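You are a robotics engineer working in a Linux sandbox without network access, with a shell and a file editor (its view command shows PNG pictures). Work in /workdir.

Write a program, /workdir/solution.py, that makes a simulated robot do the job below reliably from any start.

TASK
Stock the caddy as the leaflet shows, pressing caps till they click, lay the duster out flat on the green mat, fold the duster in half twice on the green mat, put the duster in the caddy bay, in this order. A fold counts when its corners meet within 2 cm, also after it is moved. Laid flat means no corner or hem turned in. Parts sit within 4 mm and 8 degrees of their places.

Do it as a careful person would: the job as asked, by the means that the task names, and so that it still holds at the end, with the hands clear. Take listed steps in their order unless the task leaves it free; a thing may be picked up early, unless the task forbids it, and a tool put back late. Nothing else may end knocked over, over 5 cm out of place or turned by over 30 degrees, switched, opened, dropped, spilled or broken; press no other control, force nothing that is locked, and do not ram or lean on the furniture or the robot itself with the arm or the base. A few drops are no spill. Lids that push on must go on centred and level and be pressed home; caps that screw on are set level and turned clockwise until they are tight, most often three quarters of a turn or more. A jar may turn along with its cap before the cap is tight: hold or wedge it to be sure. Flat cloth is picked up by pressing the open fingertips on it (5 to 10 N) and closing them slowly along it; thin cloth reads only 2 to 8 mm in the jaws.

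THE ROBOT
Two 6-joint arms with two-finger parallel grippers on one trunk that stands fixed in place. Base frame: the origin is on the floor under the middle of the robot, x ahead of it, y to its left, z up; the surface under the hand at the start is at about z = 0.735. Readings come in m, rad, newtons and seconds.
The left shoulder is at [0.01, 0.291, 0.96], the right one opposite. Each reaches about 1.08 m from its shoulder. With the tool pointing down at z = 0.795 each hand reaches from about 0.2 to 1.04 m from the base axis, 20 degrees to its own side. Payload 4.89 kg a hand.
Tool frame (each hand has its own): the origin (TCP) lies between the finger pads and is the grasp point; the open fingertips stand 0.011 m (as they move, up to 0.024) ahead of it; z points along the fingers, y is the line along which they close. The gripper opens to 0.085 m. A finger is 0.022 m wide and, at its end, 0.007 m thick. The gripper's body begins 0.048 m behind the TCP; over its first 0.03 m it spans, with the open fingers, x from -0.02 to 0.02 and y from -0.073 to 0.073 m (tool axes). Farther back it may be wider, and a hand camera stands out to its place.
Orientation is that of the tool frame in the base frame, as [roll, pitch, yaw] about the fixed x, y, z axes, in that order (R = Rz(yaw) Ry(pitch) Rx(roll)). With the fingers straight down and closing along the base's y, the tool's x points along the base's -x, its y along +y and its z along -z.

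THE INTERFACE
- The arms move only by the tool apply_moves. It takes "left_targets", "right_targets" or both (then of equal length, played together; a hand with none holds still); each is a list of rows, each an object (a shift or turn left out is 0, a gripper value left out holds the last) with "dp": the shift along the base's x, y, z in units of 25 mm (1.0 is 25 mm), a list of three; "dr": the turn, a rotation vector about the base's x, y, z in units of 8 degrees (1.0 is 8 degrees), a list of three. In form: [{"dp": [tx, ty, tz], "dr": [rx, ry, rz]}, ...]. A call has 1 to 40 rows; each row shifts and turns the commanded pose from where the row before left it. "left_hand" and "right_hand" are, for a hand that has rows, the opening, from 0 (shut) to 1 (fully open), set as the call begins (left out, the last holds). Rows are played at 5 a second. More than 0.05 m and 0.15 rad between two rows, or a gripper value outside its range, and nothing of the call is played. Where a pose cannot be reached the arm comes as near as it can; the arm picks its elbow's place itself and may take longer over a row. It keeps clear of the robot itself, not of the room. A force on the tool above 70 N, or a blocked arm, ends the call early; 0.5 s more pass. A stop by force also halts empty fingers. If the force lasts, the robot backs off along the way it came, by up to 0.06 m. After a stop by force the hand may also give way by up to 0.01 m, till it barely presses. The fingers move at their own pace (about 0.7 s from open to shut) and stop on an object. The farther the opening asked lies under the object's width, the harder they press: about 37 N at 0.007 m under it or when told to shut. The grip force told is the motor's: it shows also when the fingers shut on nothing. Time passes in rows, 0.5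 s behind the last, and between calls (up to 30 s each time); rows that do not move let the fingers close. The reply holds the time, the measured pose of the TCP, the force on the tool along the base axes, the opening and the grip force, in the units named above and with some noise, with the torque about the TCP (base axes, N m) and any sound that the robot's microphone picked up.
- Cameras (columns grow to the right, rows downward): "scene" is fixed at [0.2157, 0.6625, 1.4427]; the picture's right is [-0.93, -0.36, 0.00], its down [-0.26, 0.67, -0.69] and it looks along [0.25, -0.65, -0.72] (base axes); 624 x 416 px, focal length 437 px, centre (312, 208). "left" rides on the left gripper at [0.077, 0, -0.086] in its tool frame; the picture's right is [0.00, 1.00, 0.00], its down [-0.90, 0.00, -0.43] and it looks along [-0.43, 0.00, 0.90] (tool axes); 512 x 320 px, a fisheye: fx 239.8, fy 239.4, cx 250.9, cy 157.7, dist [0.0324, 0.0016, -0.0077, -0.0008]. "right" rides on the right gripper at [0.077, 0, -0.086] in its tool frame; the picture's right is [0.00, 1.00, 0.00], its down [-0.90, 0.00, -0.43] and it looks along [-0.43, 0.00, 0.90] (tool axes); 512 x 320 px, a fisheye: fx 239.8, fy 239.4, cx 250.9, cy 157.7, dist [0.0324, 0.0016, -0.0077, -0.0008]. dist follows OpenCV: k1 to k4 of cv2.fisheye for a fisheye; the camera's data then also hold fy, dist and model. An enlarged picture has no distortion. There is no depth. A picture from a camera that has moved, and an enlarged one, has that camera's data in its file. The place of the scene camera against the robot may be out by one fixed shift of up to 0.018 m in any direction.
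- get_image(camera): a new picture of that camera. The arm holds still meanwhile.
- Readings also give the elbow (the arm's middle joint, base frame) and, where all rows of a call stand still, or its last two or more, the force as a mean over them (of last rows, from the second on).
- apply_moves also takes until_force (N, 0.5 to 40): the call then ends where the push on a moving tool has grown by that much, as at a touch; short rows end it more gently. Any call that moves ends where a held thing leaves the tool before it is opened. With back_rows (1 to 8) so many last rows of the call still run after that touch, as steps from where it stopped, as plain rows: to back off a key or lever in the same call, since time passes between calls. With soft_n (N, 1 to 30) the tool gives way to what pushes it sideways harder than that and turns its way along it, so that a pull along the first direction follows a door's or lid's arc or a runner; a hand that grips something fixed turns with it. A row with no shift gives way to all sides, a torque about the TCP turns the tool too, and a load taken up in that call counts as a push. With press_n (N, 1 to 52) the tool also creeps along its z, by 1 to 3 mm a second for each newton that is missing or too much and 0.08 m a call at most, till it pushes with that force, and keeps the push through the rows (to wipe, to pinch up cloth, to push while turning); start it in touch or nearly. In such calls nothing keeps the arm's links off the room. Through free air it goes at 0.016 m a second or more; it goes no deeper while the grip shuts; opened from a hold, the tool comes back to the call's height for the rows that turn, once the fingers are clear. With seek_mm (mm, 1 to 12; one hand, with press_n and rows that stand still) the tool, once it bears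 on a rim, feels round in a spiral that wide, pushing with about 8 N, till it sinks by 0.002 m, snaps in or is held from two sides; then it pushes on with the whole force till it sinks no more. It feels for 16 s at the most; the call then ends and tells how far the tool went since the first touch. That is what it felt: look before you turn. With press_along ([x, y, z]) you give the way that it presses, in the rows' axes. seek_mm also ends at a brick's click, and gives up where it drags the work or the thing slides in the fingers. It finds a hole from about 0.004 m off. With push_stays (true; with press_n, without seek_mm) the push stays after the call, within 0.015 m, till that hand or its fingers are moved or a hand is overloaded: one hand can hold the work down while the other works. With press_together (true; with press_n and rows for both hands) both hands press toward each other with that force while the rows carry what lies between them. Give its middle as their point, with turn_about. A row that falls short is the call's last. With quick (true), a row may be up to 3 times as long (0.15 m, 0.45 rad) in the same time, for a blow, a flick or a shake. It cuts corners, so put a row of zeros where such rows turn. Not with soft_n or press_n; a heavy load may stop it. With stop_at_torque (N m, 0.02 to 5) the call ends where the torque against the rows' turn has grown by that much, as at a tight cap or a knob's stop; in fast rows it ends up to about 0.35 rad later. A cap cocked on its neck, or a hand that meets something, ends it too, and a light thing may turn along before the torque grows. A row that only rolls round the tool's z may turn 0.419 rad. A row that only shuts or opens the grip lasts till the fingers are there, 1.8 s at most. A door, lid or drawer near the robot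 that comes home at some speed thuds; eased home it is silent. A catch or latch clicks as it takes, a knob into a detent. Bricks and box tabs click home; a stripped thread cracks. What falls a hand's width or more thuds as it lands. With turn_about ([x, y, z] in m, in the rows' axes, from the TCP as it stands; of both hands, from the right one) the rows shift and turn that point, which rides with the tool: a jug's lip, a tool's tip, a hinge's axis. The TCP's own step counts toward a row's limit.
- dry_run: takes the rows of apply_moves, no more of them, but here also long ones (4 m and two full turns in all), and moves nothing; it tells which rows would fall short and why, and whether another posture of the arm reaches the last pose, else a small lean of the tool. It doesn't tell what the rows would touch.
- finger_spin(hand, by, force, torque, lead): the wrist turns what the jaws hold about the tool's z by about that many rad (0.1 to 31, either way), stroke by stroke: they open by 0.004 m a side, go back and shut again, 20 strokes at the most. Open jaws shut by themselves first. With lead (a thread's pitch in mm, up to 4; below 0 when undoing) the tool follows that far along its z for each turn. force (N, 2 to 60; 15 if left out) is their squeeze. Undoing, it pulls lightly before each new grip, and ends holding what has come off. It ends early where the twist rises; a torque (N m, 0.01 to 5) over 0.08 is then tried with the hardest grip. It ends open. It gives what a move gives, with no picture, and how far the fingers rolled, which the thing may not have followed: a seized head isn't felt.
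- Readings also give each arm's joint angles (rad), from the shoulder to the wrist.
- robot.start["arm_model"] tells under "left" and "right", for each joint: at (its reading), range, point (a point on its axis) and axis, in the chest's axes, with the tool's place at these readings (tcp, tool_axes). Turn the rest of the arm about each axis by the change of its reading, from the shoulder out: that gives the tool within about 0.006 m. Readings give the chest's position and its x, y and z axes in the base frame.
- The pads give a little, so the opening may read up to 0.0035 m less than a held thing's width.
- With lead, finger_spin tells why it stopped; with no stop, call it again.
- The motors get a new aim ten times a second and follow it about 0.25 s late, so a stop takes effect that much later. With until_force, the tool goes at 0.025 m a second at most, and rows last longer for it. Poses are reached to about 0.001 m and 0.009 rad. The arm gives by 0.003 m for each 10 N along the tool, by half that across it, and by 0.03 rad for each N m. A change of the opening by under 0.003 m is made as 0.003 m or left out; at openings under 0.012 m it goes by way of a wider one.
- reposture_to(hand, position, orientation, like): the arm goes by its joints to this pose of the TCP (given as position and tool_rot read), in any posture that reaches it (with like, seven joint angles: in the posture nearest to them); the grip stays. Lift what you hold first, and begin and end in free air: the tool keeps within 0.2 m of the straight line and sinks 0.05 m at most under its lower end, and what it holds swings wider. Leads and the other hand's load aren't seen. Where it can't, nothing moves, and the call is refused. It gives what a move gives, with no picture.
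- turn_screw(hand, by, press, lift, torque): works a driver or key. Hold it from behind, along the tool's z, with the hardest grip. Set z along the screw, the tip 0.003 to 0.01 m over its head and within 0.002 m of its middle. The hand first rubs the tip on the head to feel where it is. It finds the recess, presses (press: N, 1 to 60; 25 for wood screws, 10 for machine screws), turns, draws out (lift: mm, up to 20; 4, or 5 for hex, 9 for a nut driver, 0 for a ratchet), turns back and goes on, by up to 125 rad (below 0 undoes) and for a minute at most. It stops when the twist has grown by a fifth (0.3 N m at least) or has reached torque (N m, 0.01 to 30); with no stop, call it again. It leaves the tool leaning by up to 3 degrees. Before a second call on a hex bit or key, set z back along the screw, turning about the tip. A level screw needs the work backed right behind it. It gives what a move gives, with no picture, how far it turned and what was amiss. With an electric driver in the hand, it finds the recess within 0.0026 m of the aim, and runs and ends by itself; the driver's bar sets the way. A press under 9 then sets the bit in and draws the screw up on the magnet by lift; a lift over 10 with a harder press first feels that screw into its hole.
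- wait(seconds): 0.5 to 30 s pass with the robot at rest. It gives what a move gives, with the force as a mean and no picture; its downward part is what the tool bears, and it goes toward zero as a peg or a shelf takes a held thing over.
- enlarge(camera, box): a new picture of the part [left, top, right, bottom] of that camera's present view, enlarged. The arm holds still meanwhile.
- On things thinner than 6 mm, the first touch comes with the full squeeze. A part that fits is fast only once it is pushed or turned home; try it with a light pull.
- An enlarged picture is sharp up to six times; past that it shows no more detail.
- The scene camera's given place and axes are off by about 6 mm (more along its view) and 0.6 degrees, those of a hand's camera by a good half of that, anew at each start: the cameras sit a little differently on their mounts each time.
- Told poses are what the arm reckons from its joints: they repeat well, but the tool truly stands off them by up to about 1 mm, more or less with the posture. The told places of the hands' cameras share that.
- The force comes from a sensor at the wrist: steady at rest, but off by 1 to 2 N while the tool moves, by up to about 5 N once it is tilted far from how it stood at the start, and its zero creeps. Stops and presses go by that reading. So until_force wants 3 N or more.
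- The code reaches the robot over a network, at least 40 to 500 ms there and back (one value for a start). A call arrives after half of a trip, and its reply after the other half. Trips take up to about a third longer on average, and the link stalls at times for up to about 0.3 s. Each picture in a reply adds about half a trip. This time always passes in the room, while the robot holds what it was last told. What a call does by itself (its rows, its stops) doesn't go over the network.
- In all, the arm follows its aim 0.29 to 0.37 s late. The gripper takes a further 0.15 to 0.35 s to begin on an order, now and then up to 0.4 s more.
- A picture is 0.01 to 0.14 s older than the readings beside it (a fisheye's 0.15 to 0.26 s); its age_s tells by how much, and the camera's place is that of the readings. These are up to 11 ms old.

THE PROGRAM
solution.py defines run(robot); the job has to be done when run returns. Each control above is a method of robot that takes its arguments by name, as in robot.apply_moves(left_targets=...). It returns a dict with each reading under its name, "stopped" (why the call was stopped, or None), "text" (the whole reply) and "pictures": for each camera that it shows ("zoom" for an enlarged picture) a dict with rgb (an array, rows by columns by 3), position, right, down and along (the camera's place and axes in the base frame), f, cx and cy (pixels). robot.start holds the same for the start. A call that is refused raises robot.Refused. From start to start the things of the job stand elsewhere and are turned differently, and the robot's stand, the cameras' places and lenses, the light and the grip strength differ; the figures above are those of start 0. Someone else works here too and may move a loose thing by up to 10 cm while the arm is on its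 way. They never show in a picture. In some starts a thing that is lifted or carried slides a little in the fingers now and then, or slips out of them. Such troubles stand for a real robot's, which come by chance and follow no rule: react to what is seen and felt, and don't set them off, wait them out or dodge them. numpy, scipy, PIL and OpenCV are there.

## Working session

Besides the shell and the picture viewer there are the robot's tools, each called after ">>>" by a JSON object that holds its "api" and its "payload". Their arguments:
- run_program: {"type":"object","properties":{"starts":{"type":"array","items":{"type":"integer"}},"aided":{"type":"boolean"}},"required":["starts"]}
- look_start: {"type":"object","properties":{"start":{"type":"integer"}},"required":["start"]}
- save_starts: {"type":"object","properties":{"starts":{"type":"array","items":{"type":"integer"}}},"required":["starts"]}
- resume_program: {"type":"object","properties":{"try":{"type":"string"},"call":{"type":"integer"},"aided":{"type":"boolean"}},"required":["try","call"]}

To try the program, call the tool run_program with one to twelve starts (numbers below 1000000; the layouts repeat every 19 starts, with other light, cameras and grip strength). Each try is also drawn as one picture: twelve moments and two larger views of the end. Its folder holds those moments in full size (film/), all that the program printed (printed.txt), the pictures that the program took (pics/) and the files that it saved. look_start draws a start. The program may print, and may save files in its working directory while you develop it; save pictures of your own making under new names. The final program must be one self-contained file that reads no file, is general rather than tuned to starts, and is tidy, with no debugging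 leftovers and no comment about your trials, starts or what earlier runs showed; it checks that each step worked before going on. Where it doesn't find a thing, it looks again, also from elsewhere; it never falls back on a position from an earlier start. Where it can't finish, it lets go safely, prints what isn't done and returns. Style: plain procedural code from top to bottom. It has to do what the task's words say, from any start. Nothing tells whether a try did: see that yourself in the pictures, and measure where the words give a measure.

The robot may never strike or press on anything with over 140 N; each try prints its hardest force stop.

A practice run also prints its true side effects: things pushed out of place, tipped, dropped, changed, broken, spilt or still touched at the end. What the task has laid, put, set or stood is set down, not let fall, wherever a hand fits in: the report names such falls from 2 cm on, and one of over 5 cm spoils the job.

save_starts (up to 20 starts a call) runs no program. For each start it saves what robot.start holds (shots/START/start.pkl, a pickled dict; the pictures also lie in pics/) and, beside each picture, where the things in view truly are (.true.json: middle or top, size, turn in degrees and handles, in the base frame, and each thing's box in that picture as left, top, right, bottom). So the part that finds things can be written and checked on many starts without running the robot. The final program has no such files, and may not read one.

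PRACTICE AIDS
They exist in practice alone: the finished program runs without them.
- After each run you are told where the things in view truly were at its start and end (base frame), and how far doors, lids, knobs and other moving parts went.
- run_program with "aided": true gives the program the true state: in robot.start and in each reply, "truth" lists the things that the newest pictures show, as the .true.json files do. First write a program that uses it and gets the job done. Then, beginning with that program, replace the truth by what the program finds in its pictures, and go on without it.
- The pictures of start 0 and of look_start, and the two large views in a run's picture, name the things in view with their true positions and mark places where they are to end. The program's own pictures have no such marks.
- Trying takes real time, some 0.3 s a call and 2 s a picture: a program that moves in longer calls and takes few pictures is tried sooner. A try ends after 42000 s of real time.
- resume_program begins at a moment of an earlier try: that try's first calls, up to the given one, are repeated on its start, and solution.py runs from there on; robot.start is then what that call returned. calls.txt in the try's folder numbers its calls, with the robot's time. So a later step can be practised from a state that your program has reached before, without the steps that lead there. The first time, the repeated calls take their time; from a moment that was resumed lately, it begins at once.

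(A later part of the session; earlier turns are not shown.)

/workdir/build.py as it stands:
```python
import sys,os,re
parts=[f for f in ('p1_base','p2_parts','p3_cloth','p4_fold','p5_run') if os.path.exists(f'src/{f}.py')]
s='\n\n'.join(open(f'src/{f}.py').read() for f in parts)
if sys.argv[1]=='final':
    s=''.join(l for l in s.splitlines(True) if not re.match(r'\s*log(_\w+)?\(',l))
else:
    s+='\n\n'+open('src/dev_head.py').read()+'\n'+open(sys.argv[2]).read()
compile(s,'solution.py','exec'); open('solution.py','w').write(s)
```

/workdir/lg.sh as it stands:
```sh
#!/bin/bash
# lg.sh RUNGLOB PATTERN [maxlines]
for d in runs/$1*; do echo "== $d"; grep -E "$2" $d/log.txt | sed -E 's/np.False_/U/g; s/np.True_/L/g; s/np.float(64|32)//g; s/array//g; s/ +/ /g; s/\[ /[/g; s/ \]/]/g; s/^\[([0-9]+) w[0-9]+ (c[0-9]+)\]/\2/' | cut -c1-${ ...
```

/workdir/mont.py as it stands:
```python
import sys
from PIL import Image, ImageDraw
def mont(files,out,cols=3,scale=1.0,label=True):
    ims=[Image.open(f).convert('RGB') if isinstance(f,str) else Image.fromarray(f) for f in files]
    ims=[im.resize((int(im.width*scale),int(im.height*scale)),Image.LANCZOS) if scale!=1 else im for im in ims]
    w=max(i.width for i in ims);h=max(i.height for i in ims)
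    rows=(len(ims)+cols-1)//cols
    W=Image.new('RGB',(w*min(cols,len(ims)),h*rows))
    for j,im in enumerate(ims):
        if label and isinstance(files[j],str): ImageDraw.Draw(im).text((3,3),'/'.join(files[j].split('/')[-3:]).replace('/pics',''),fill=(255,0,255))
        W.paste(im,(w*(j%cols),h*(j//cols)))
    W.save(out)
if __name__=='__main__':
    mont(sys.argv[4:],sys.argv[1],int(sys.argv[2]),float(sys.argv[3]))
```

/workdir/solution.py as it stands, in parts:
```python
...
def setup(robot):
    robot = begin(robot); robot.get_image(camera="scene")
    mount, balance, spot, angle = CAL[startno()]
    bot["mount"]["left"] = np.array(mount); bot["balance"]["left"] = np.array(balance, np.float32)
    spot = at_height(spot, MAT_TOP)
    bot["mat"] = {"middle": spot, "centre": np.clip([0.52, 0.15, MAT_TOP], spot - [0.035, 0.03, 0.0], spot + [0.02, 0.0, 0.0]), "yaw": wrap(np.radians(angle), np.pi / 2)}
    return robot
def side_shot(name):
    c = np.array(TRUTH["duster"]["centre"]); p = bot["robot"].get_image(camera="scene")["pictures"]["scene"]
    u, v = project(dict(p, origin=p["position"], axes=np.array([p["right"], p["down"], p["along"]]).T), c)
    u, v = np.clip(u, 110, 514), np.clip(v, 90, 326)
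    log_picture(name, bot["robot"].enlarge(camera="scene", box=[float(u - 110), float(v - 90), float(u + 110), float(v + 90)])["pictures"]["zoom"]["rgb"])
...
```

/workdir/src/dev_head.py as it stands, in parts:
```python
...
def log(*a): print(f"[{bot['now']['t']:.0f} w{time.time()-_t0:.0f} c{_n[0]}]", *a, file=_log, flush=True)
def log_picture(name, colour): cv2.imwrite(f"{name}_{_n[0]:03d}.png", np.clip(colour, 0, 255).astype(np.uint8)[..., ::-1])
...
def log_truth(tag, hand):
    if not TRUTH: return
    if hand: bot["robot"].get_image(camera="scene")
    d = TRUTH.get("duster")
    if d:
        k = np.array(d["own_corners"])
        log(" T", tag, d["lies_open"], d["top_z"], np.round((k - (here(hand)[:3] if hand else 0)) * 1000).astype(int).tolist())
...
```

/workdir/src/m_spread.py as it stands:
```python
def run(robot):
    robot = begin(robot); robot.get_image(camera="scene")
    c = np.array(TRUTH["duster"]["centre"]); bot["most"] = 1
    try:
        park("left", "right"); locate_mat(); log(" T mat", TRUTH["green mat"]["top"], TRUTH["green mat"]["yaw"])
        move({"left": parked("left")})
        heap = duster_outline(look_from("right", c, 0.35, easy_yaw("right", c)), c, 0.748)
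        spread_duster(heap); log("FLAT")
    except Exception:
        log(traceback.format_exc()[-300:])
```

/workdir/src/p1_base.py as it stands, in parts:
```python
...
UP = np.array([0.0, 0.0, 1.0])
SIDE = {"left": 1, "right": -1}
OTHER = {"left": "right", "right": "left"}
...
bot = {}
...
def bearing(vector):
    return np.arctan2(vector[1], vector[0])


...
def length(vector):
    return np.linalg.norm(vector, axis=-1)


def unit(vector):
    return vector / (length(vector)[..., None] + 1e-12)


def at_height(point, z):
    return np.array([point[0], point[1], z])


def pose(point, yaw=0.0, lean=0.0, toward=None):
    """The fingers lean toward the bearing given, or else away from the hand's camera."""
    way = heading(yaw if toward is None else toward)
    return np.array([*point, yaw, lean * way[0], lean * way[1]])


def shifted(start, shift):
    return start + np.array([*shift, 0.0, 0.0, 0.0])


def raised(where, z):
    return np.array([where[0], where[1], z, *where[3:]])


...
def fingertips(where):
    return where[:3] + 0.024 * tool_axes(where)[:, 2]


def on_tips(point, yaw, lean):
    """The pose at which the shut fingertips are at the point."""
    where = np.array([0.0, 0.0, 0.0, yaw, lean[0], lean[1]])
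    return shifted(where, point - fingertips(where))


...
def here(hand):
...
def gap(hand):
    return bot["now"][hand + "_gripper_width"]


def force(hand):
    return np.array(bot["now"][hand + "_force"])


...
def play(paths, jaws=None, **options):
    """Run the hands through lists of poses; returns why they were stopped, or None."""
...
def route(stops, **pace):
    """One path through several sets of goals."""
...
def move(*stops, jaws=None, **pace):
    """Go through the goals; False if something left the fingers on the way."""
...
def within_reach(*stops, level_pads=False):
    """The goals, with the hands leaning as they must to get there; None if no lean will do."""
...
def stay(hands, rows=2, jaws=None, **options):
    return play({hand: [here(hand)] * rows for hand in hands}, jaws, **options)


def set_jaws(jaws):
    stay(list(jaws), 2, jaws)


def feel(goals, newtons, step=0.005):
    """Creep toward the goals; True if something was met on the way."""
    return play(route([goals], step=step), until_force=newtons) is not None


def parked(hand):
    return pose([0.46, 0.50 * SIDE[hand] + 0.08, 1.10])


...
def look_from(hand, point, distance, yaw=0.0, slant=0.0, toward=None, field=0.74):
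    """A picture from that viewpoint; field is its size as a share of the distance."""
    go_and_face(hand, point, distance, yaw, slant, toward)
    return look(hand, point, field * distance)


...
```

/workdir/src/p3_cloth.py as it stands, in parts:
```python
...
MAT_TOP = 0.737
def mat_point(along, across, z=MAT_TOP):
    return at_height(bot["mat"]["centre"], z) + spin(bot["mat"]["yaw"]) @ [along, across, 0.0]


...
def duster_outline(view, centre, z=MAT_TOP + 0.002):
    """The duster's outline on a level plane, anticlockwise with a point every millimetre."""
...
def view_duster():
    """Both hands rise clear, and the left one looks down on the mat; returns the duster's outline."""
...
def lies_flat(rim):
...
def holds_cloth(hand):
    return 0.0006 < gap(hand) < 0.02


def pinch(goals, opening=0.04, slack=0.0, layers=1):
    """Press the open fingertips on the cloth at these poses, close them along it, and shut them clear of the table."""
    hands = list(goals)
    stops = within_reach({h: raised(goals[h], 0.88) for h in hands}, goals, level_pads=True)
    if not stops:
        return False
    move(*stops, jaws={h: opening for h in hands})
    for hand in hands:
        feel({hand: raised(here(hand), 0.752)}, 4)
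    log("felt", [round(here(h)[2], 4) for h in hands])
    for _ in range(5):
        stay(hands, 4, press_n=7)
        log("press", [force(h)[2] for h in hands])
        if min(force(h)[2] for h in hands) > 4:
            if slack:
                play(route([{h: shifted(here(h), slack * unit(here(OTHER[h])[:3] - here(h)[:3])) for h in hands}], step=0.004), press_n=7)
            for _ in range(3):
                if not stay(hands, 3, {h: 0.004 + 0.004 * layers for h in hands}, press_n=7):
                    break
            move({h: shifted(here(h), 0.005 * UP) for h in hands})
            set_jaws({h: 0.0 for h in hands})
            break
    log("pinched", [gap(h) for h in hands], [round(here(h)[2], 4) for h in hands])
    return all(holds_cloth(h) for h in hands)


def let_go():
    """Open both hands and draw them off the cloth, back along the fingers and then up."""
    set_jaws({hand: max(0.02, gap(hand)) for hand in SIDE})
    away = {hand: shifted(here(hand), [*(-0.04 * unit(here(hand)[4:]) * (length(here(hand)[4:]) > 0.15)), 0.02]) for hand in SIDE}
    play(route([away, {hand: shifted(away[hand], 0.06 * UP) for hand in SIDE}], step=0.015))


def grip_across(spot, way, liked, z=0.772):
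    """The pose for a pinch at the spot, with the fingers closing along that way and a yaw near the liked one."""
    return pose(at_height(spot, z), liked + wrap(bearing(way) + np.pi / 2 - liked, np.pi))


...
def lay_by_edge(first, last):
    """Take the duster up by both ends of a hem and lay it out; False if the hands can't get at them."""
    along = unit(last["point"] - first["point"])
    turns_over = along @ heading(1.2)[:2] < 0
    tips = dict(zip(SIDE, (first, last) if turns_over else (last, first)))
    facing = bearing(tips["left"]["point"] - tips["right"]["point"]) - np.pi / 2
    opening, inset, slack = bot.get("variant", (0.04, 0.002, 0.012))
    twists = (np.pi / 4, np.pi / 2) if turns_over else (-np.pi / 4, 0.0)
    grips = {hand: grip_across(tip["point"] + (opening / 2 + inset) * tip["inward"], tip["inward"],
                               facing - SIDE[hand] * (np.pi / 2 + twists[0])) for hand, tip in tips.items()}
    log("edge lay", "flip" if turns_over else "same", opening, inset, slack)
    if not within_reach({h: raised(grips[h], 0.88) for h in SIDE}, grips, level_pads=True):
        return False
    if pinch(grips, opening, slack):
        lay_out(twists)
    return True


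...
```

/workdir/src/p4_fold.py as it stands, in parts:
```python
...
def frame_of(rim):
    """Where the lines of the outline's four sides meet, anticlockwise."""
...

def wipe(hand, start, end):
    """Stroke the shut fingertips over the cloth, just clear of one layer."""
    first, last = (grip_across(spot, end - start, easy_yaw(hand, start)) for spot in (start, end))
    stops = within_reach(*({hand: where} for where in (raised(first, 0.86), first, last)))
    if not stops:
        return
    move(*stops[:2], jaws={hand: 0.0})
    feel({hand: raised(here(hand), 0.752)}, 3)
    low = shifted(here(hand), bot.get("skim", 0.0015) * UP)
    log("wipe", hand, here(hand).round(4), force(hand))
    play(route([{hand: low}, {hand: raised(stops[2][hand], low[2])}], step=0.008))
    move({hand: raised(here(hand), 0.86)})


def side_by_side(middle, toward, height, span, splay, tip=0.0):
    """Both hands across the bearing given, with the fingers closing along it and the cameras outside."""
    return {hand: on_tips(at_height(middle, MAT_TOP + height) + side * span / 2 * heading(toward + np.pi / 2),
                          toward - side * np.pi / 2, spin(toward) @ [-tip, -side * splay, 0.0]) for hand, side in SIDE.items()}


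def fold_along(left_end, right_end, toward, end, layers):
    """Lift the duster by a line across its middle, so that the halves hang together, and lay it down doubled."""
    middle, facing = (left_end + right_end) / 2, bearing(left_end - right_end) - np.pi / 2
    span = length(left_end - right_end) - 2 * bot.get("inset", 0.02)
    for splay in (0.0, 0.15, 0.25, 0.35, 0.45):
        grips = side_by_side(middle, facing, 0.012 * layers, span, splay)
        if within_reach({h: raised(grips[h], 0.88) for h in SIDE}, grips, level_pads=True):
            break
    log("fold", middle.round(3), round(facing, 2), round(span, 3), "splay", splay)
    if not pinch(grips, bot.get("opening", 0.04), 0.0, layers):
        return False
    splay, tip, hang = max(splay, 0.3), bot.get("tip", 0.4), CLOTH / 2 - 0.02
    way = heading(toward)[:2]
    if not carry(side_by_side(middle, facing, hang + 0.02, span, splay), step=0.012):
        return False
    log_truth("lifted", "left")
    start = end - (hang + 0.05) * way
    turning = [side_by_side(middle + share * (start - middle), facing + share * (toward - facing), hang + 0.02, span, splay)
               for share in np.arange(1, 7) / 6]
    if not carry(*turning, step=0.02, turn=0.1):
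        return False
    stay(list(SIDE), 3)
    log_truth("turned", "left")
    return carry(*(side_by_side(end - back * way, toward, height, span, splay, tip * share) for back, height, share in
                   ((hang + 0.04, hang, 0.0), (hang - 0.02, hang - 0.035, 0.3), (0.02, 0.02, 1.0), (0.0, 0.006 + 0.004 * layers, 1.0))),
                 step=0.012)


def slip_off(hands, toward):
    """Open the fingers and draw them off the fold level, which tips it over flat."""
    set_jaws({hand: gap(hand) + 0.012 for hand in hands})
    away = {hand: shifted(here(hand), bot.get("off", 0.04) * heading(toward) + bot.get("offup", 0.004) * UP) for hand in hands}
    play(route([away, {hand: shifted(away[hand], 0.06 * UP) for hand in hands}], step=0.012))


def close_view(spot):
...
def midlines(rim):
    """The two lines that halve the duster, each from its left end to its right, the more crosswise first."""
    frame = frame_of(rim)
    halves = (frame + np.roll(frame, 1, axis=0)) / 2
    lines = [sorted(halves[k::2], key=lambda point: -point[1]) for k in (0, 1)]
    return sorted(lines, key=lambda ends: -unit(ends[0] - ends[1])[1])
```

```bash
cd /workdir; ls -la --time-style=full-iso runs/022_start18/log.txt runs/023_start0/log.txt; W=190 ./lg.sh 022 '.' 70;  W=190 ./lg.sh 023 '.' 70; python3 mont.py v/a.png 4 0.7 runs/022_start18/plan_*.png runs/023_start0/plan_*.png; python3 mont.py v/b.png 5 0.6 runs/022_start18/side_*.png runs/023_start0/side_*.png
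```

```text
-rw-r--r-- 1 agent agent 3260 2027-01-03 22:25:47.181642631 +0000 runs/022_start18/log.txt
-rw-r--r-- 1 agent agent 1942 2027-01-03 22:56:50.553721225 +0000 runs/023_start0/log.txt
== runs/022_start18
c6 T view 1.0 0.75 [[772, 292, 738], [479, 304, 741], [470, 14, 748], [752, 20, 750]]
c6 corner [0.465 0.012] 0.0033
c6 corner [0.765 -0.001] 0.0153
c10 wipe right [0.7204 0.0467 0.7625 0.7526 0.0045 -0.0048] [-0.7 -0.2 1.6]
c12 corner [0.77 0.299] 0.0063
c16 wipe left [0.7351 0.2657 0.7629 -0.8016 -0.0016 0.004] [-1. 0.2 2.9]
c18 corner [0.476 0.304] 0.0038
c21 T view 1.0 0.75 [[773, 294, 738], [479, 304, 741], [470, 14, 748], [761, 7, 750]]
c21 flat? 0.999 [0.294 0.289 0.292 0.29] [0.005 0.003 0.007 0.005]
c24 fold [0.619 0.153] -0.03 0.256 splay 0.0
c28 felt [(0.7619), (0.7615)]
c29 press [(7.4), (6.6)]
c32 pinched [0.0022, 0.0022] [(0.7646), (0.765)]
c35 T lifted 0.09 0.901 [[15, 8, -153], [-11, 7, -152], [-36, -274, -147], [8, -275, -149]]
c36 DRY left hand would fall short: row 6 (row 6: the arm would meet the other arm; short by 0.014 m and 0.209 rad; no clear posture reaches the las
c37 DRY left hand would fall short: row 6 (row 6: joint 6 at its end (1 is at the shoulder); short by 0.006 m and 0.122 rad; no clear posture reache
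c38 DRY left hand would fall short: row 6 (row 6: joint 6 at its end (1 is at the shoulder); short by 0.006 m and 0.122 rad; no clear posture reache
c39 DRY left hand would fall short: row 6 (row 6: joint 6 at its end (1 is at the shoulder); short by 0.006 m and 0.122 rad; no clear posture reache
c40 DRY left hand would fall short: row 6 (row 6: joint 6 at its end (1 is at the shoulder); short by 0.006 m and 0.122 rad; no clear posture reache
c41 DRY left hand would fall short: row 6 (row 6: joint 6 at its end (1 is at the shoulder); short by 0.006 m and 0.122 rad; no clear posture reache
c42 DRY left hand would fall short: row 6 (row 6: joint 6 at its end (1 is at the shoulder); short by 0.006 m and 0.122 rad; no clear posture reache
c43 DRY left hand would fall short: row 6 (row 6: joint 6 at its end (1 is at the shoulder); short by 0.006 m and 0.122 rad; no clear posture reache
c44 DRY left hand would fall short: row 6 (row 6: joint 6 at its end (1 is at the shoulder); short by 0.006 m and 0.122 rad; no clear posture reache
c44 False
c51 T view 0.25 0.789 [[643, 320, 738], [605, 324, 738], [601, 39, 742], [640, 35, 738]]
c51 frame [0.277 0.095 0.32 0.058]
c54 fold [0.622 0.182] -0.11 0.258 splay 0.0
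c58 felt [(0.7643), (0.7645)]
c59 press [(6.2), (6.5)]
c62 pinched [0.0059, 0.0085] [(0.7671), (0.7683)]
c65 T lifted 0.17 0.923 [[0, -2, -27], [-20, -2, -52], [-24, -257, -103], [-3, -274, -76]]
c69 T turned 0.18 0.924 [[0, -2, -27], [-21, -3, -51], [-11, -258, -102], [9, -274, -74]]
c71 True
c78 T view 0.33 0.779 [[681, 279, 741], [649, 273, 738], [576, 23, 751], [615, -1, 738]]
c78 frame [0.273 0.134 0.319 0.071]
== runs/023_start0
c6 T view 0.97 0.755 [[357, -20, 738], [326, 266, 740], [612, 297, 750], [622, 32, 755]]
c6 corner [0.321 0.265] 0.0035
c6 corner [0.355 -0.022] 0.0033
c6 corner [0.649 0.014] 0.0283
c10 wipe right [5.772e-01 7.000e-02 7.624e-01 9.076e-01 4.000e-04 -5.400e-03] [-1. 0.3 2.]
c12 corner [0.615 0.307] 0.0069
c16 wipe left [0.5853 0.269 0.7626 -0.6666 -0.001 -0.0013] [-0.7 -0.1 1.9]
c21 T view 0.99 0.751 [[391, -52, 736], [355, 240, 740], [641, 271, 749], [673, -6, 742]]
c21 flat? 0.993 [0.291 0.284 0.287 0.289] [0.005 0.005 0.008 0.006]
c24 fold [0.517 0.114] 0.13 0.256 splay 0.0
c28 felt [(0.7611), (0.7612)]
c29 press [(7.9), (6.4)]
c32 pinched [0.0024, 0.0024] [(0.7653), (0.7636)]
c35 T lifted 0.09 0.901 [[50, -274, -148], [-14, 0, -152], [23, 2, -151], [50, -267, -144]]
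c39 T turned 0.08 0.901 [[-277, -28, -150], [9, 17, -150], [3, -15, -151], [-270, -30, -145]]
c41 True
c48 T view 0.49 0.751 [[325, 196, 739], [617, 219, 748], [616, 222, 738], [334, 186, 747]]
c48 frame [0.298 0.147 0.295 0.151]
c51 fold [0.478 0.139] 0.1 0.109 splay 0.0
c55 felt [(0.7624), (0.7617)]
c56 press [(6.7), (7.3)]
c59 pinched [0.0024, 0.0036] [(0.7661), (0.7648)]
c62 T lifted 0.18 0.901 [[-5, 4, -151], [28, 6, -150], [76, -42, -171], [-59, -67, -162]]
c66 T turned 0.15 0.902 [[-9, 0, -152], [26, 2, -150], [106, -66, -169], [52, -70, -160]]
c68 True
c75 T view 0.29 0.783 [[397, 198, 742], [393, 180, 738], [453, 118, 738], [399, 106, 746]]
c75 frame [0.142 0.188 0.179 0.143]
```

View /workdir/v/a.png

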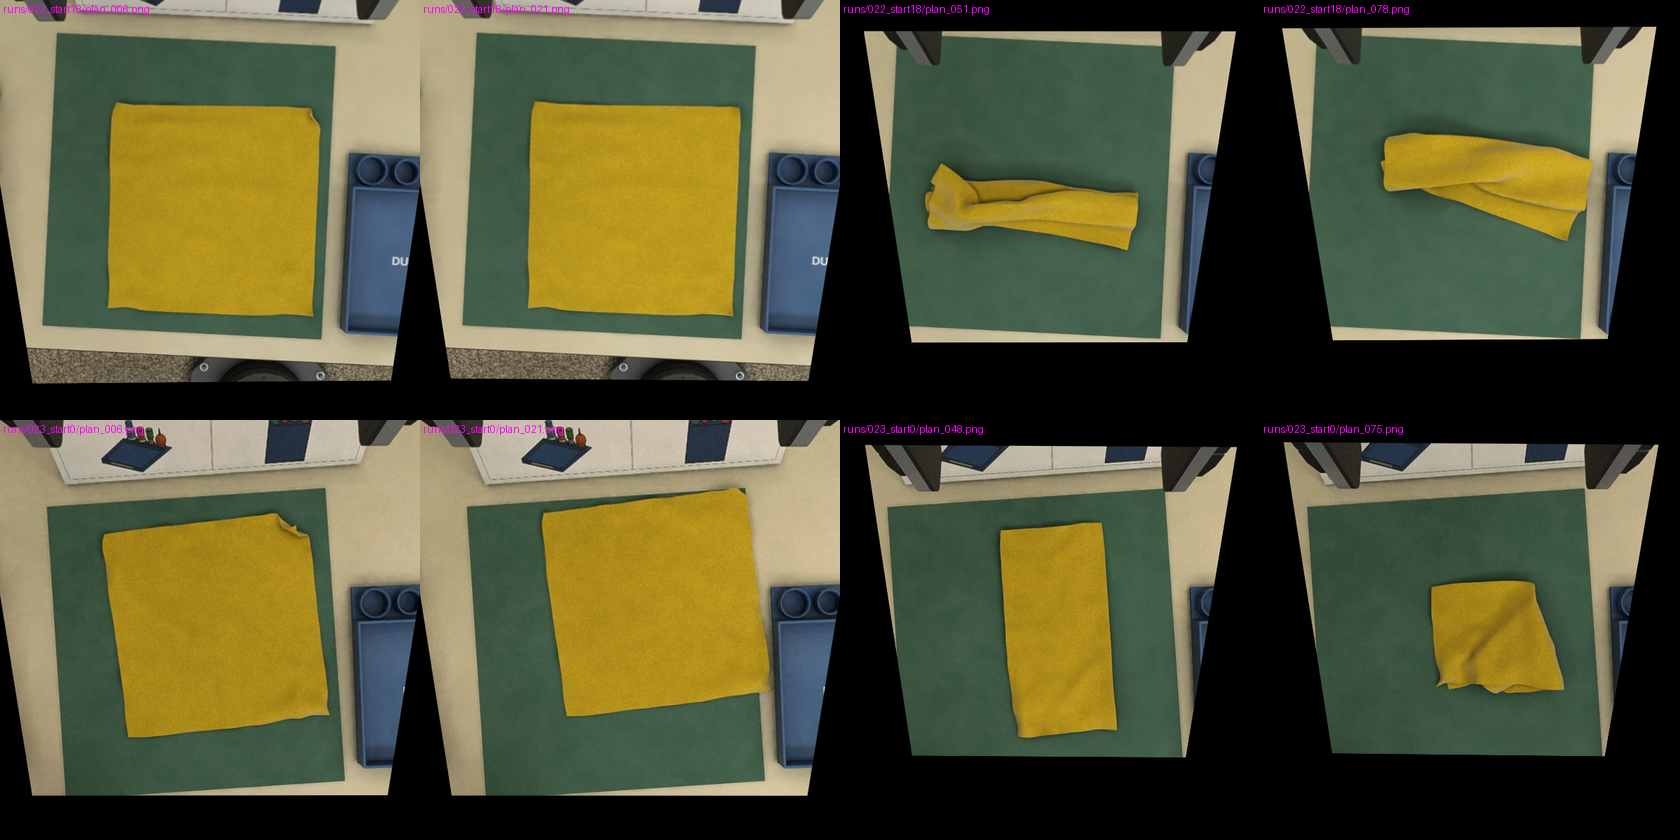

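View /workdir/v/b.png

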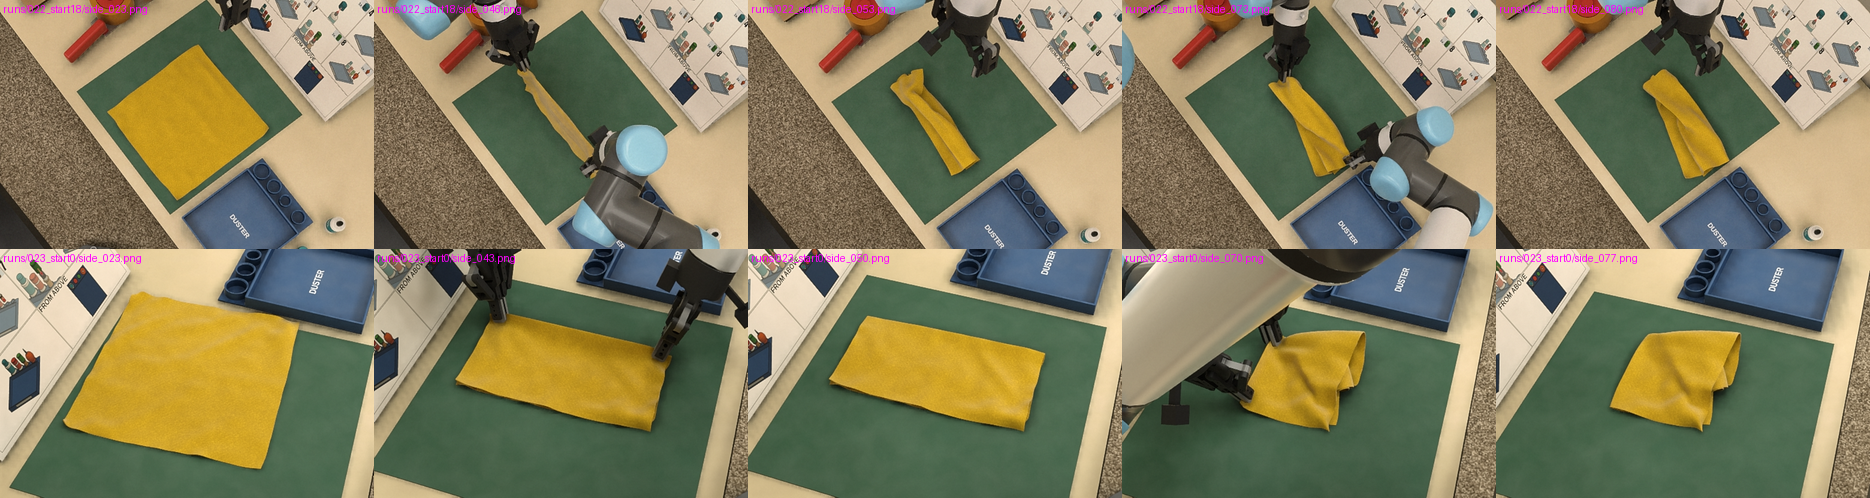

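```bash
cd /workdir
python3 - <<'E'
s=open('src/p3_cloth.py').read()
s=s.replace("def pinch(goals, opening=0.04, slack=0.0, layers=1):","def pinch(goals, opening=0.04, slack=0.0, layers=1, newtons=7):")
s=s.replace("stay(hands, 4, press_n=7)","stay(hands, 4, press_n=newtons)").replace("for h in hands}, press_n=7):","for h in hands}, press_n=newtons):")
s=s.replace("for h in hands) > 4:","for h in hands) > 0.6 * newtons:")
open('src/p3_cloth.py','w').write(s)
s=open('src/p4_fold.py').read()
a=s.index("def wipe("); b=s.index("def side_by_side")
s=s[:a]+'''def smooth_corner(corner, middle, lack):
    """One hand holds the duster down while the other strokes the corner outward, just clear of the mat."""
    hand = "left" if corner[1] > middle[1] else "right"
    holder, out = OTHER[hand], unit(corner - middle)
    first, last, held = (grip_across(spot, out, -SIDE[who] * 0.6) for who, spot in
                         ((hand, corner - (0.035 + 1.6 * lack) * out), (hand, corner + 0.015 * out), (holder, middle - 0.05 * out)))
    stops = within_reach({hand: raised(first, 0.88), holder: raised(held, 0.88)}, {hand: first, holder: held}, {hand: last, holder: held})
    if not stops:
        return
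    move(*stops[:2], jaws={hand: 0.0, holder: 0.0})
    for who in (hand, holder):
        feel({who: raised(here(who), 0.752)}, 3)
    stay([holder], 4, press_n=6, push_stays=True)
    low = shifted(here(hand), 0.0015 * UP)
    log("wipe", hand, here(hand).round(4), force(hand), force(holder))
    play(route([{hand: low}, {hand: raised(stops[2][hand], low[2])}], step=0.008))
    move({who: raised(here(who), 0.88) for who in SIDE})


'''+s[b:]
s=s.replace("toward - side * np.pi / 2, spin","toward + np.pi / 2 * (1 if span > 0.2 else -side), spin")
open('src/p4_fold.py','w').write(s)
s=open('src/m_x.py').read()
s=s[:s.index("def run(")]
open('src/x_head.py','w').write(s)
s=open('build.py').read().replace("open('src/dev_head.py').read()+","open('src/dev_head.py').read()+open('src/x_head.py').read()+")
open('build.py','w').write(s)
E
cat > src/m_x.py <<'E'
def run(robot):
    robot = setup(robot)
    try:
        rim = view_duster(); frame = frame_of(rim); middle = frame.mean(0)
        for corner in frame:
            lack = length(rim - corner).min()
            if lack > 0.009: smooth_corner(corner, middle, lack)
        rim = view_duster(); lies_flat(rim)
        yaw = bot["mat"]["yaw"]
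        log(fold_along(*midlines(rim)[0], yaw - np.pi / 2, mat_point(0, -0.07)[:2], 1))
        slip_off(list(SIDE), yaw - np.pi / 2)
        rim = close_view(mat_point(0, 0))
        m, n = midlines(rim)[0]; inw = unit(n - m); al = np.array([-inw[1], inw[0]])
        for off, inset, way, newtons, lean in ((0.10, 0.02, al, 20, 0), (-0.10, 0.025, al, 15, 0.35), (0.0, 0.012, inw, 7, 0.03)):
            spot = m + off * al + inset * inw
            g = grip_across(spot, way, -0.8); g = on_tips(fingertips(g), g[3], lean * inw)
            log("TRIAL", off, newtons, lean)
            pinch({"left": g}, 0.04, 0, 2, newtons)
            g = here("left"); move({"left": shifted(g, 0.035 * UP)}, step=0.012); side_shot("side"); log_truth("up", None); log("gap", gap("left"))
            move({"left": g}, step=0.012); set_jaws({"left": 0.012}); stay(["left"], 4, press_n=5); stay(["left"], 4, {"left": 0.04}, press_n=5)
            move({"left": shifted(g, 0.1 * UP)}); side_shot("side")
        close_view(mat_point(0, 0))
    except Exception:
        log(traceback.format_exc()[-600:])
E
python3 build.py dev src/m_x.py
```

```text
(no output)
```

>>> {"api": "resume_program", "payload": {"try": "021_start0", "call": 172, "aided": true}}

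```text
start 0: the program ran to its end; ended at 395 s after 63 calls; force stops 1, the hardest at 104 N; side effects: duster is still touched; picture: runs/024_start0/film.png
truly, at the start (base frame, m): cleaning caddy middle [0.417, -0.156, 0.748], turned -88.0 degrees; cleaner bottle middle [0.706, -0.31, 0.779], turned -120.0 degrees; swab tube middle [0.391, -0.35, 0.77], turned -94.0 degrees; dusting brush middle [0.513, -0.306, 0.775], turned -5.0 degrees; air blower middle [0.398, -0.481, 0.787], turned 50.0 degrees; bottle cap middle [0.591, -0.359, 0.747], turned 0.0 degrees; tube cap middle [0.521, -0.357, 0.745], turned -156.0 degrees; brush cap middle [0.323, -0.324, 0.749], turned 140.0 degrees; duster middle [0.694, -0.178, 0.755], its own corners [[0.612, -0.231, 0.739], [0.607, -0.146, 0.741], [0.744, -0.201, 0.755], [0.746, -0.27, 0.736]], 21% lying open; green mat top [0.458, 0.171, 0.737], turned -86.0 degrees; caddy bay top [0.393, -0.156, 0.741], turned -88.0 degrees; radio housing middle [0.563, -0.574, 0.795], turned -86.0 degrees; short antenna middle [0.628, -0.499, 0.784], turned 94.0 degrees; channel knob middle [0.46, -0.531, 0.745], turned 94.0 degrees; antenna holder middle [0.628, -0.499, 0.747], turned -86.0 degrees; volume knob middle [0.435, -0.612, 0.743], turned 94.0 degrees
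truly, at the end (base frame, m): cleaning caddy middle [0.417, -0.156, 0.748], turned -88.0 degrees; cleaner bottle middle [0.706, -0.31, 0.779], turned -120.0 degrees; swab tube middle [0.391, -0.35, 0.77], turned -94.0 degrees; dusting brush middle [0.513, -0.306, 0.775], turned -5.0 degrees; air blower middle [0.398, -0.481, 0.787], turned 50.0 degrees; bottle cap middle [0.591, -0.359, 0.747], turned 0.0 degrees; tube cap middle [0.521, -0.357, 0.745], turned -156.0 degrees; brush cap middle [0.323, -0.324, 0.749], turned 140.0 degrees; duster middle [0.479, 0.151, 0.741], its own corners [[0.358, 0.225, 0.764], [0.576, 0.218, 0.74], [0.615, 0.222, 0.738], [0.332, 0.185, 0.748]], 50% lying open; green mat top [0.458, 0.171, 0.737], turned -86.0 degrees; caddy bay top [0.393, -0.156, 0.741], turned -88.0 degrees; red tape gun middle [0.407, 0.482, 0.764], turned 14.0 degrees; radio housing middle [0.563, -0.574, 0.795], turned -86.0 degrees; short antenna middle [0.628, -0.499, 0.784], turned 94.0 degrees; channel knob middle [0.46, -0.531, 0.745], turned 94.0 degrees; antenna holder middle [0.628, -0.499, 0.747], turned -86.0 degrees
```

```bash
cd /workdir; W=170 ./lg.sh 024 '.' 70; python3 mont.py v/a.png 4 0.6 runs/024_start0/plan_*.png;  python3 mont.py v/b.png 3 0.8 runs/024_start0/side_*.png
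```

```text
== runs/024_start0
c6 T view 0.97 0.755 [[357, -20, 738], [326, 266, 740], [612, 297, 750], [622, 32, 755]]
c11 wipe right [0.5867 0.0632 0.7625 0.9076 -0. 0.0026] [-0.1 0. 0.1] [-9.4 3.1 31.]
c16 T view 0.99 0.749 [[387, -44, 737], [351, 247, 740], [638, 272, 749], [668, -6, 738]]
c16 flat? 0.989 [0.29 0.291 0.28 0.288] [0.004 0.013 0.004 0.005]
c17 fold [0.513 0.119] 0.13 0.256 splay 0.0
c21 felt [(0.7614), (0.7615)]
c22 press [(6.2), (6.9)]
c25 pinched [0.0024, 0.0024] [(0.766), (0.7638)]
c28 T lifted 0.11 0.901 [[39, -277, -149], [-13, 2, -152], [30, 1, -149], [56, -267, -143]]
c32 T turned 0.09 0.9 [[-277, -21, -151], [1, 15, -153], [-1, -21, -150], [-272, -32, -145]]
c34 True
c39 T view 0.49 0.753 [[328, 195, 738], [620, 219, 747], [614, 222, 738], [335, 184, 747]]
c39 frame [0.302 0.146 0.294 0.151]
c39 TRIAL 0.1 20 0
c42 felt [(0.7621)]
c43 press [(18.3)]
c46 pinched [0.0033] [(0.7636)]
c49 T up 0.5 0.784 [[353, 220, 738], [575, 217, 742], [615, 222, 738], [331, 186, 748]]
c49 gap 0.0027
c56 TRIAL -0.1 15 0.35
c59 felt [(0.7637)]
c60 press [(6.7)]
c61 press [(5.2)]
c62 press [(12.3)]
c63 STOP stopped in row 1 (left hand): the force on the tool passed its limit at 104 N (the readings are from after the stop); the commanded pose is now the measured one
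c63 ):
 File "solution.py", line 1438, in run
 pinch({"left": g}, 0.04, 0, 2, newtons)
 ~~~~~^^^^^^^^^^^^^^^^^^^^^^^^^^^^^^^^^^
 File "solution.py", line 1103, in pinch
 if not stay(hands, 3, {h: 0.004 + 0.004 * layers for h in hands}, press_n=newtons):
 ~~~~^^^^^^^^^^^^^^^^^^^^^^^^^^^^^^^^^^^^^^^^^^^^^^^^^^^^^^^^^^^^^^^^^^^^^^^
 File "solution.py", line 220, in stay
 return play({hand: [here(hand)] * rows for hand in hands}, jaws, **options)
 File "solution.py", line 139, in play
 raise RuntimeError("an arm ran into something")
RuntimeError: an arm ran into something
```

View /workdir/v/b.png

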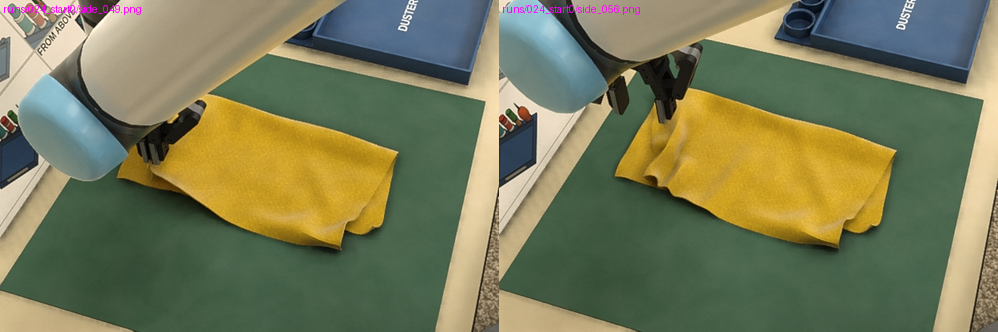

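```bash
cd /workdir && awk '{printf "%s:%s:%s  ", $1,$2,substr($4,1,3)} END {print ""}' runs/024_start0/calls.txt | tail -c 1100; echo; head -c 600 runs/024_start0/printed.txt; ls runs/024_start0; grep -n "passed its limit" runs/*/log.txt | cut -c1-170
```

```text
ry  163:275.4:app  164:276.8:app  165:276.9:dry  166:282.6:app  167:282.7:get  168:284.6:app  169:287.0:app  170:290.6:app  171:291.7:app  172:291.8:enl  173:292.0:get  174:292.2:get  175:292.4:get  176:293.7:app  177:294.8:app  178:294.9:enl  179:295.2:dry  180:299.2:app  181:300.9:app  182:302.5:app  183:304.1:app  184:307.6:app  185:309.0:app  186:312.4:app  187:313.5:app  188:313.6:enl  189:313.9:dry  190:314.0:dry  191:318.4:app  192:320.1:app  193:321.8:app  194:323.4:app  195:325.9:app  196:326.9:app  197:328.7:app  198:328.8:dry  199:332.2:app  200:332.4:get  201:332.6:dry  202:338.3:app  203:339.7:app  204:339.9:get  205:340.1:dry  206:345.3:app  207:346.9:app  208:349.7:app  209:353.4:app  210:354.5:app  211:354.6:enl  212:354.9:dry  213:358.9:app  214:360.5:app  215:362.2:app  216:364.6:app  217:365.6:app  218:371.6:app  219:373.1:app  220:373.2:get  221:373.4:enl  222:374.9:app  223:377.4:app  224:379.1:app  225:381.7:app  226:383.2:app  227:383.4:get  228:383.6:enl  229:383.8:dry  230:386.3:app  231:387.7:app  232:389.7:app  233:391.3:app  234:393.2:app  235:394.4:app  

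calls.txt
film
film.png
log.txt
pics
plan_006.png
plan_016.png
plan_039.png
printed.txt
side_049.png
side_056.png
solution.py
views
runs/009_start19/log.txt:26:STOPPED stopped in row 15 (right hand): the force on the tool passed its limit at 288 N (the readi
runs/009_start19/log.txt:28:STOPPED stopped in row 3 (right hand): the force on the tool passed its limit at 70 N (the reading
runs/010_start6/log.txt:29:STOPPED stopped in row 1 (left hand): the force on the tool passed its limit at 141 N (the reading
runs/010_start6/log.txt:32:STOPPED stopped in row 1 (left hand): the force on the tool passed its limit at 148 N (the reading
runs/017_start7/log.txt:103:[397 w570 c277] STOP stopped in row 8 (right hand): the force on the tool passed its limit at 70 N (the readings are from after the stop); the
runs/020_start0/log.txt:53:[245 w885 c137] STOP stopped in row 3 (left hand): the force on the tool passed its limit at 96 N (the readings are from after the stop); the c
runs/021_start1/log.txt:72:[435 w2373 c242] STOP stopped in row 8 (left hand): the force on the tool passed its limit at 76 N (the readings are from after the stop); the 
runs/024_start0/log.txt:25:[393 w327 c63] STOP stopped in row 1 (left hand): the force on the tool passed its limit at 104 N (the readings are from after the stop); the c
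```

View /workdir/runs/024_start0/film.png

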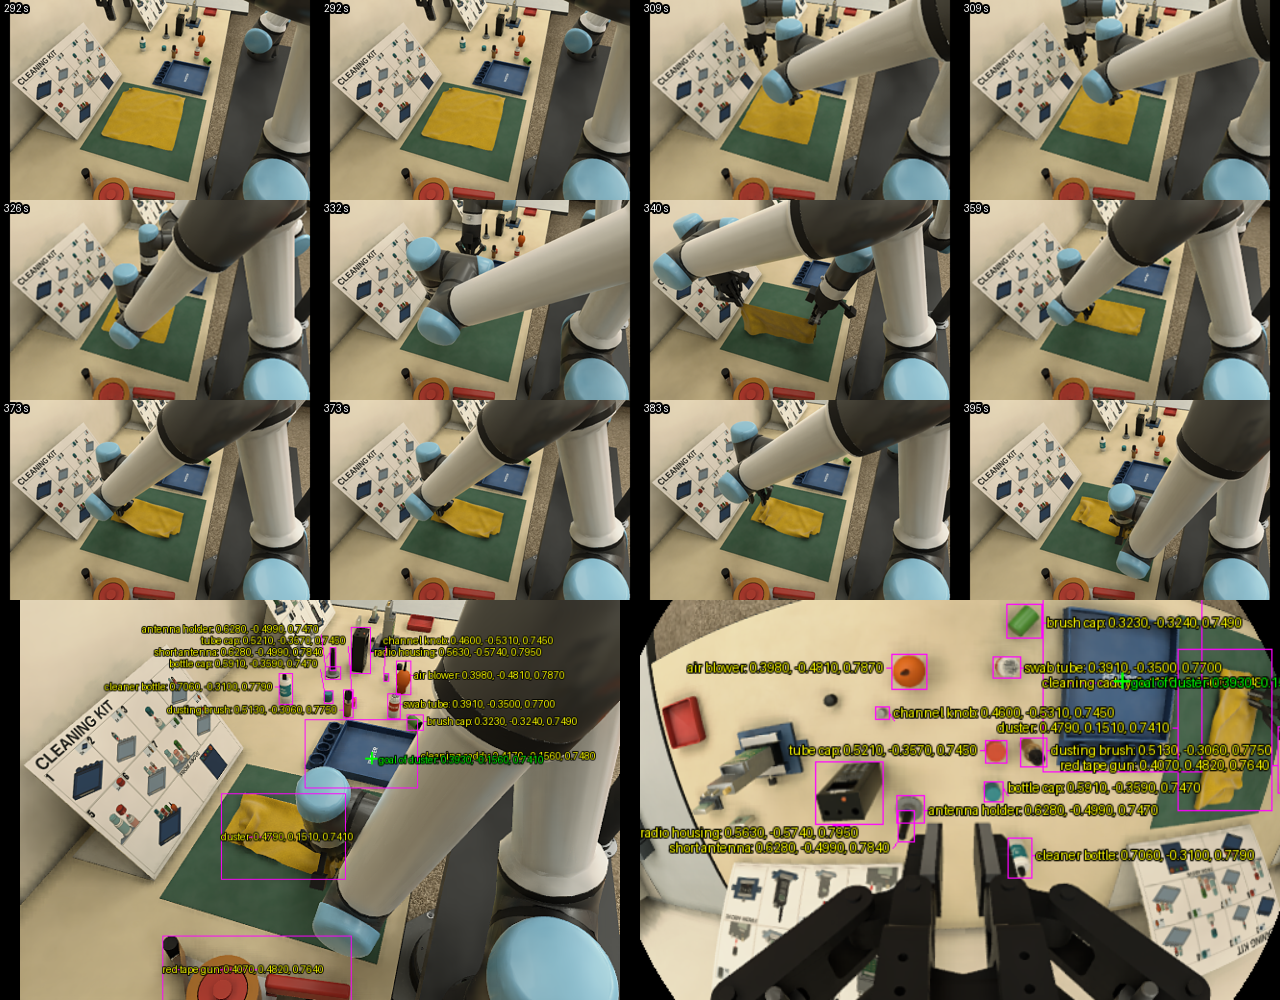

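```bash
cd /workdir
python3 - <<'E'
s=open('src/p3_cloth.py').read()
a=s.index("def pinch("); b=s.index("def let_go")
s=s[:a]+'''def pinch(goals, opening=0.04, layers=1):
    """Press the open fingertips on the cloth at these poses, close them slowly along it, and shut them clear of the table."""
    hands = list(goals)
    stops = within_reach({h: raised(goals[h], 0.88) for h in hands}, goals, level_pads=True)
    if not stops:
        return False
    move(*stops, jaws={h: opening for h in hands})
    for hand in hands:
        feel({hand: raised(here(hand), 0.752)}, 4)
    log("felt", [round(here(h)[2], 4) for h in hands])
    for _ in range(4):
        stay(hands, 4, press_n=7)
        if min(force(h)[2] for h in hands) > 4:
            break
    trace = []
    for width in np.arange(opening - 0.004, 0.003 + 0.004 * layers, -0.004):
        stay(hands, 1, {h: width for h in hands}, press_n=7)
        trace.append([(round(gap(h) * 1000), round(force(h)[2]), round((here(h)[2] - 0.76) * 1e4)) for h in hands])
    log("trace", str(list(zip(*trace))).replace(" ", ""))
    move({h: shifted(here(h), 0.005 * UP) for h in hands})
    set_jaws({h: 0.0 for h in hands})
    log("pinched", [gap(h) for h in hands], [round(here(h)[2], 4) for h in hands])
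    return all(holds_cloth(h) for h in hands)


'''+s[b:]
s=s.replace("pinch(grips, opening, slack)","pinch(grips, opening)")
open('src/p3_cloth.py','w').write(s)
s=open('src/p4_fold.py').read()
s=s.replace('bot.get("opening", 0.04), 0.0, layers','bot.get("opening", 0.04), layers')
s=s.replace("    stay([holder], 4, press_n=6, push_stays=True)\n","    log('hold0', here(holder)[2].round(4), force(holder))\n    play({holder: [shifted(here(holder), -0.003 * UP)] * 3})\n")
s=s.replace("    move({who: raised(here(who), 0.88) for who in SIDE})","    log('hold1', here(holder)[2].round(4), force(holder))\n    move({who: raised(here(who), 0.88) for who in SIDE})")
a=s.index("    splay, tip, hang =")
s=s[:a]+"    return lay_doubled(middle, facing, span, splay, toward, end, layers)\n\n\ndef lay_doubled(middle, facing, span, splay, toward, end, layers):\n"+s[a:]
s=s.replace("max(splay, 0.3)","max(splay, 0.3 if layers == 1 else 0.0)")
open('src/p4_fold.py','w').write(s)
E
cat >> src/x_head.py <<'E'
def first_fold():
    rim = view_duster(); frame = frame_of(rim); middle = frame.mean(0)
    for corner in frame:
        lack = length(rim - corner).min()
        if lack > 0.009: smooth_corner(corner, middle, lack)
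    rim = view_duster(); lies_flat(rim)
    yaw = bot["mat"]["yaw"]
    log(fold_along(*midlines(rim)[0], yaw - np.pi / 2, mat_point(0, -0.04)[:2], 1))
    slip_off(list(SIDE), yaw - np.pi / 2)
    return close_view(mat_point(0, 0.03))
def peek(spot, toward, name="peek"):
    v = look_from("left", at_height(spot, 0.75), 0.26, toward, 0.9, field=0.8); log_picture(name, v["rgb"])
E
cat > src/m_x.py <<'E'
def run(robot):
    robot = setup(robot)
    try:
        rim = first_fold(); yaw = bot["mat"]["yaw"]
        m, n = midlines(rim)[0]; inw = at_height(unit(n - m), 0); facing = bearing(m - n) - np.pi / 2
        move({"left": parked("left")})
        pinch({"right": pose(at_height(n, 0.78) - 0.012 * inw, facing + np.pi / 2)}, 0.04, 2)
        g = here("right")
        peek(m, bearing(inw))
        move({"right": shifted(g, 0.05 * UP + 0.03 * inw)}, step=0.01); log_truth("up", "left"); peek(m, bearing(inw))
        move({"right": shifted(g, 0.015 * UP + 0.08 * inw)}, step=0.01); log_truth("drag", "left"); peek(m + 0.06 * inw[:2], bearing(inw))
        c = at_height(m, MAT_TOP) + 0.08 * inw
        duster_outline(look_from("left", c, 0.35, -1.5, 0.2, field=1.1), c)
        pinch({"left": pose(at_height(c + 0.025 * inw, 0.79), facing - np.pi / 2)}, 0.048, 2)
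        l, r = here("left"), here("right")
        log(lay_doubled((l + r)[:2] / 2, facing, length((l - r)[:2]), 0.0, yaw, mat_point(0.05, -0.02)[:2], 2))
        slip_off(list(SIDE), yaw)
        close_view(mat_point(0, 0)); side_shot("peek")
    except Exception:
        log(traceback.format_exc()[-600:])
E
python3 build.py dev src/m_x.py
```

```text
(no output)
```

>>> {"api": "resume_program", "payload": {"try": "021_start0", "call": 172, "aided": true}}

```text
start 0: the program ran to its end; ended at 304 s after 11 calls; force stops 1, the hardest at 83 N; side effects: duster is still touched; picture: runs/025_start0/film.png
truly, at the start (base frame, m): cleaning caddy middle [0.417, -0.156, 0.748], turned -88.0 degrees; cleaner bottle middle [0.706, -0.31, 0.779], turned -120.0 degrees; swab tube middle [0.391, -0.35, 0.77], turned -94.0 degrees; dusting brush middle [0.513, -0.306, 0.775], turned -5.0 degrees; air blower middle [0.398, -0.481, 0.787], turned 50.0 degrees; bottle cap middle [0.591, -0.359, 0.747], turned 0.0 degrees; tube cap middle [0.521, -0.357, 0.745], turned -156.0 degrees; brush cap middle [0.323, -0.324, 0.749], turned 140.0 degrees; duster middle [0.694, -0.178, 0.755], its own corners [[0.612, -0.231, 0.739], [0.607, -0.146, 0.741], [0.744, -0.201, 0.755], [0.746, -0.27, 0.736]], 21% lying open; green mat top [0.458, 0.171, 0.737], turned -86.0 degrees; caddy bay top [0.393, -0.156, 0.741], turned -88.0 degrees; radio housing middle [0.563, -0.574, 0.795], turned -86.0 degrees; short antenna middle [0.628, -0.499, 0.784], turned 94.0 degrees; channel knob middle [0.46, -0.531, 0.745], turned 94.0 degrees; antenna holder middle [0.628, -0.499, 0.747], turned -86.0 degrees; volume knob middle [0.435, -0.612, 0.743], turned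 94.0 degrees
truly, at the end (base frame, m): cleaning caddy middle [0.417, -0.156, 0.748], turned -88.0 degrees; cleaner bottle middle [0.706, -0.31, 0.779], turned -120.0 degrees; swab tube middle [0.391, -0.35, 0.77], turned -94.0 degrees; dusting brush middle [0.513, -0.306, 0.775], turned -5.0 degrees; air blower middle [0.398, -0.481, 0.787], turned 50.0 degrees; bottle cap middle [0.591, -0.359, 0.747], turned 0.0 degrees; tube cap middle [0.521, -0.357, 0.745], turned -156.0 degrees; brush cap middle [0.323, -0.324, 0.749], turned 140.0 degrees; duster middle [0.486, 0.141, 0.739], its own corners [[0.357, -0.02, 0.738], [0.326, 0.266, 0.74], [0.612, 0.297, 0.75], [0.623, 0.031, 0.755]], 97% lying open; green mat top [0.458, 0.171, 0.737], turned -86.0 degrees; caddy bay top [0.393, -0.156, 0.741], turned -88.0 degrees; leaflet middle [0.796, 0.153, 0.868], turned -86.0 degrees; red tape gun middle [0.407, 0.482, 0.764], turned 14.0 degrees
```

```bash
cd /workdir; W=200 ./lg.sh 025 '.' 70; python3 mont.py v/b.png 4 0.7 runs/025_start0/plan_*.png;  python3 mont.py v/a.png 4 0.7 runs/025_start0/peek_*.png; python3 -c "
import cv2,numpy as np
a,b=cv2.imread('v/a.png'),cv2.imread('v/b.png'); a=cv2.resize(a,(b.shape[1],a.shape[0]*b.shape[1]//a.shape[1])); cv2.imwrite('v/b.png',np.vstack([a,b]))"
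```

```text
== runs/025_start0
c6 T view 0.97 0.755 [[357, -20, 738], [326, 266, 740], [612, 297, 750], [622, 32, 755]]
c10 hold0 0.7628 [1.3 -0.6 2.]
c11 STOP stopped in row 3 (left hand): the force on the tool passed its limit at 83 N (the readings are from after the stop); the commanded pose is now the measured one
c11 Traceback (most recent call last):
 File "solution.py", line 1441, in run
 rim = first_fold(); yaw = bot["mat"]["yaw"]
 File "solution.py", line 1429, in first_fold
 if lack > 0.009: smooth_corner(corner, middle, lack)
 ~~~~~~~~~~~~~^^^^^^^^^^^^^^^^^^^^^^
 File "solution.py", line 1280, in smooth_corner
 play({holder: [shifted(here(holder), -0.003 * UP)] * 3})
 ~~~~^^^^^^^^^^^^^^^^^^^^^^^^^^^^^^^^^^^^^^^^^^^^^^^^^^^^
 File "solution.py", line 139, in play
 raise RuntimeError("an arm ran into something")
RuntimeError: an arm ran into somethingTraceback (most recent call last):
  File "/workdir/mont.py", line 14, in <module>
    mont(sys.argv[4:],sys.argv[1],int(sys.argv[2]),float(sys.argv[3]))
    ~~~~^^^^^^^^^^^^^^^^^^^^^^^^^^^^^^^^^^^^^^^^^^^^^^^^^^^^^^^^^^^^^^
  File "/workdir/mont.py", line 4, in mont
    ims=[Image.open(f).convert('RGB') if isinstance(f,str) else Image.fromarray(f) for f in files]
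         ~~~~~~~~~~^^^
    fp = builtins.open(filename, "rb")
FileNotFoundError: [Errno 2] No such file or directory: 'runs/025_start0/peek_*.png'
```

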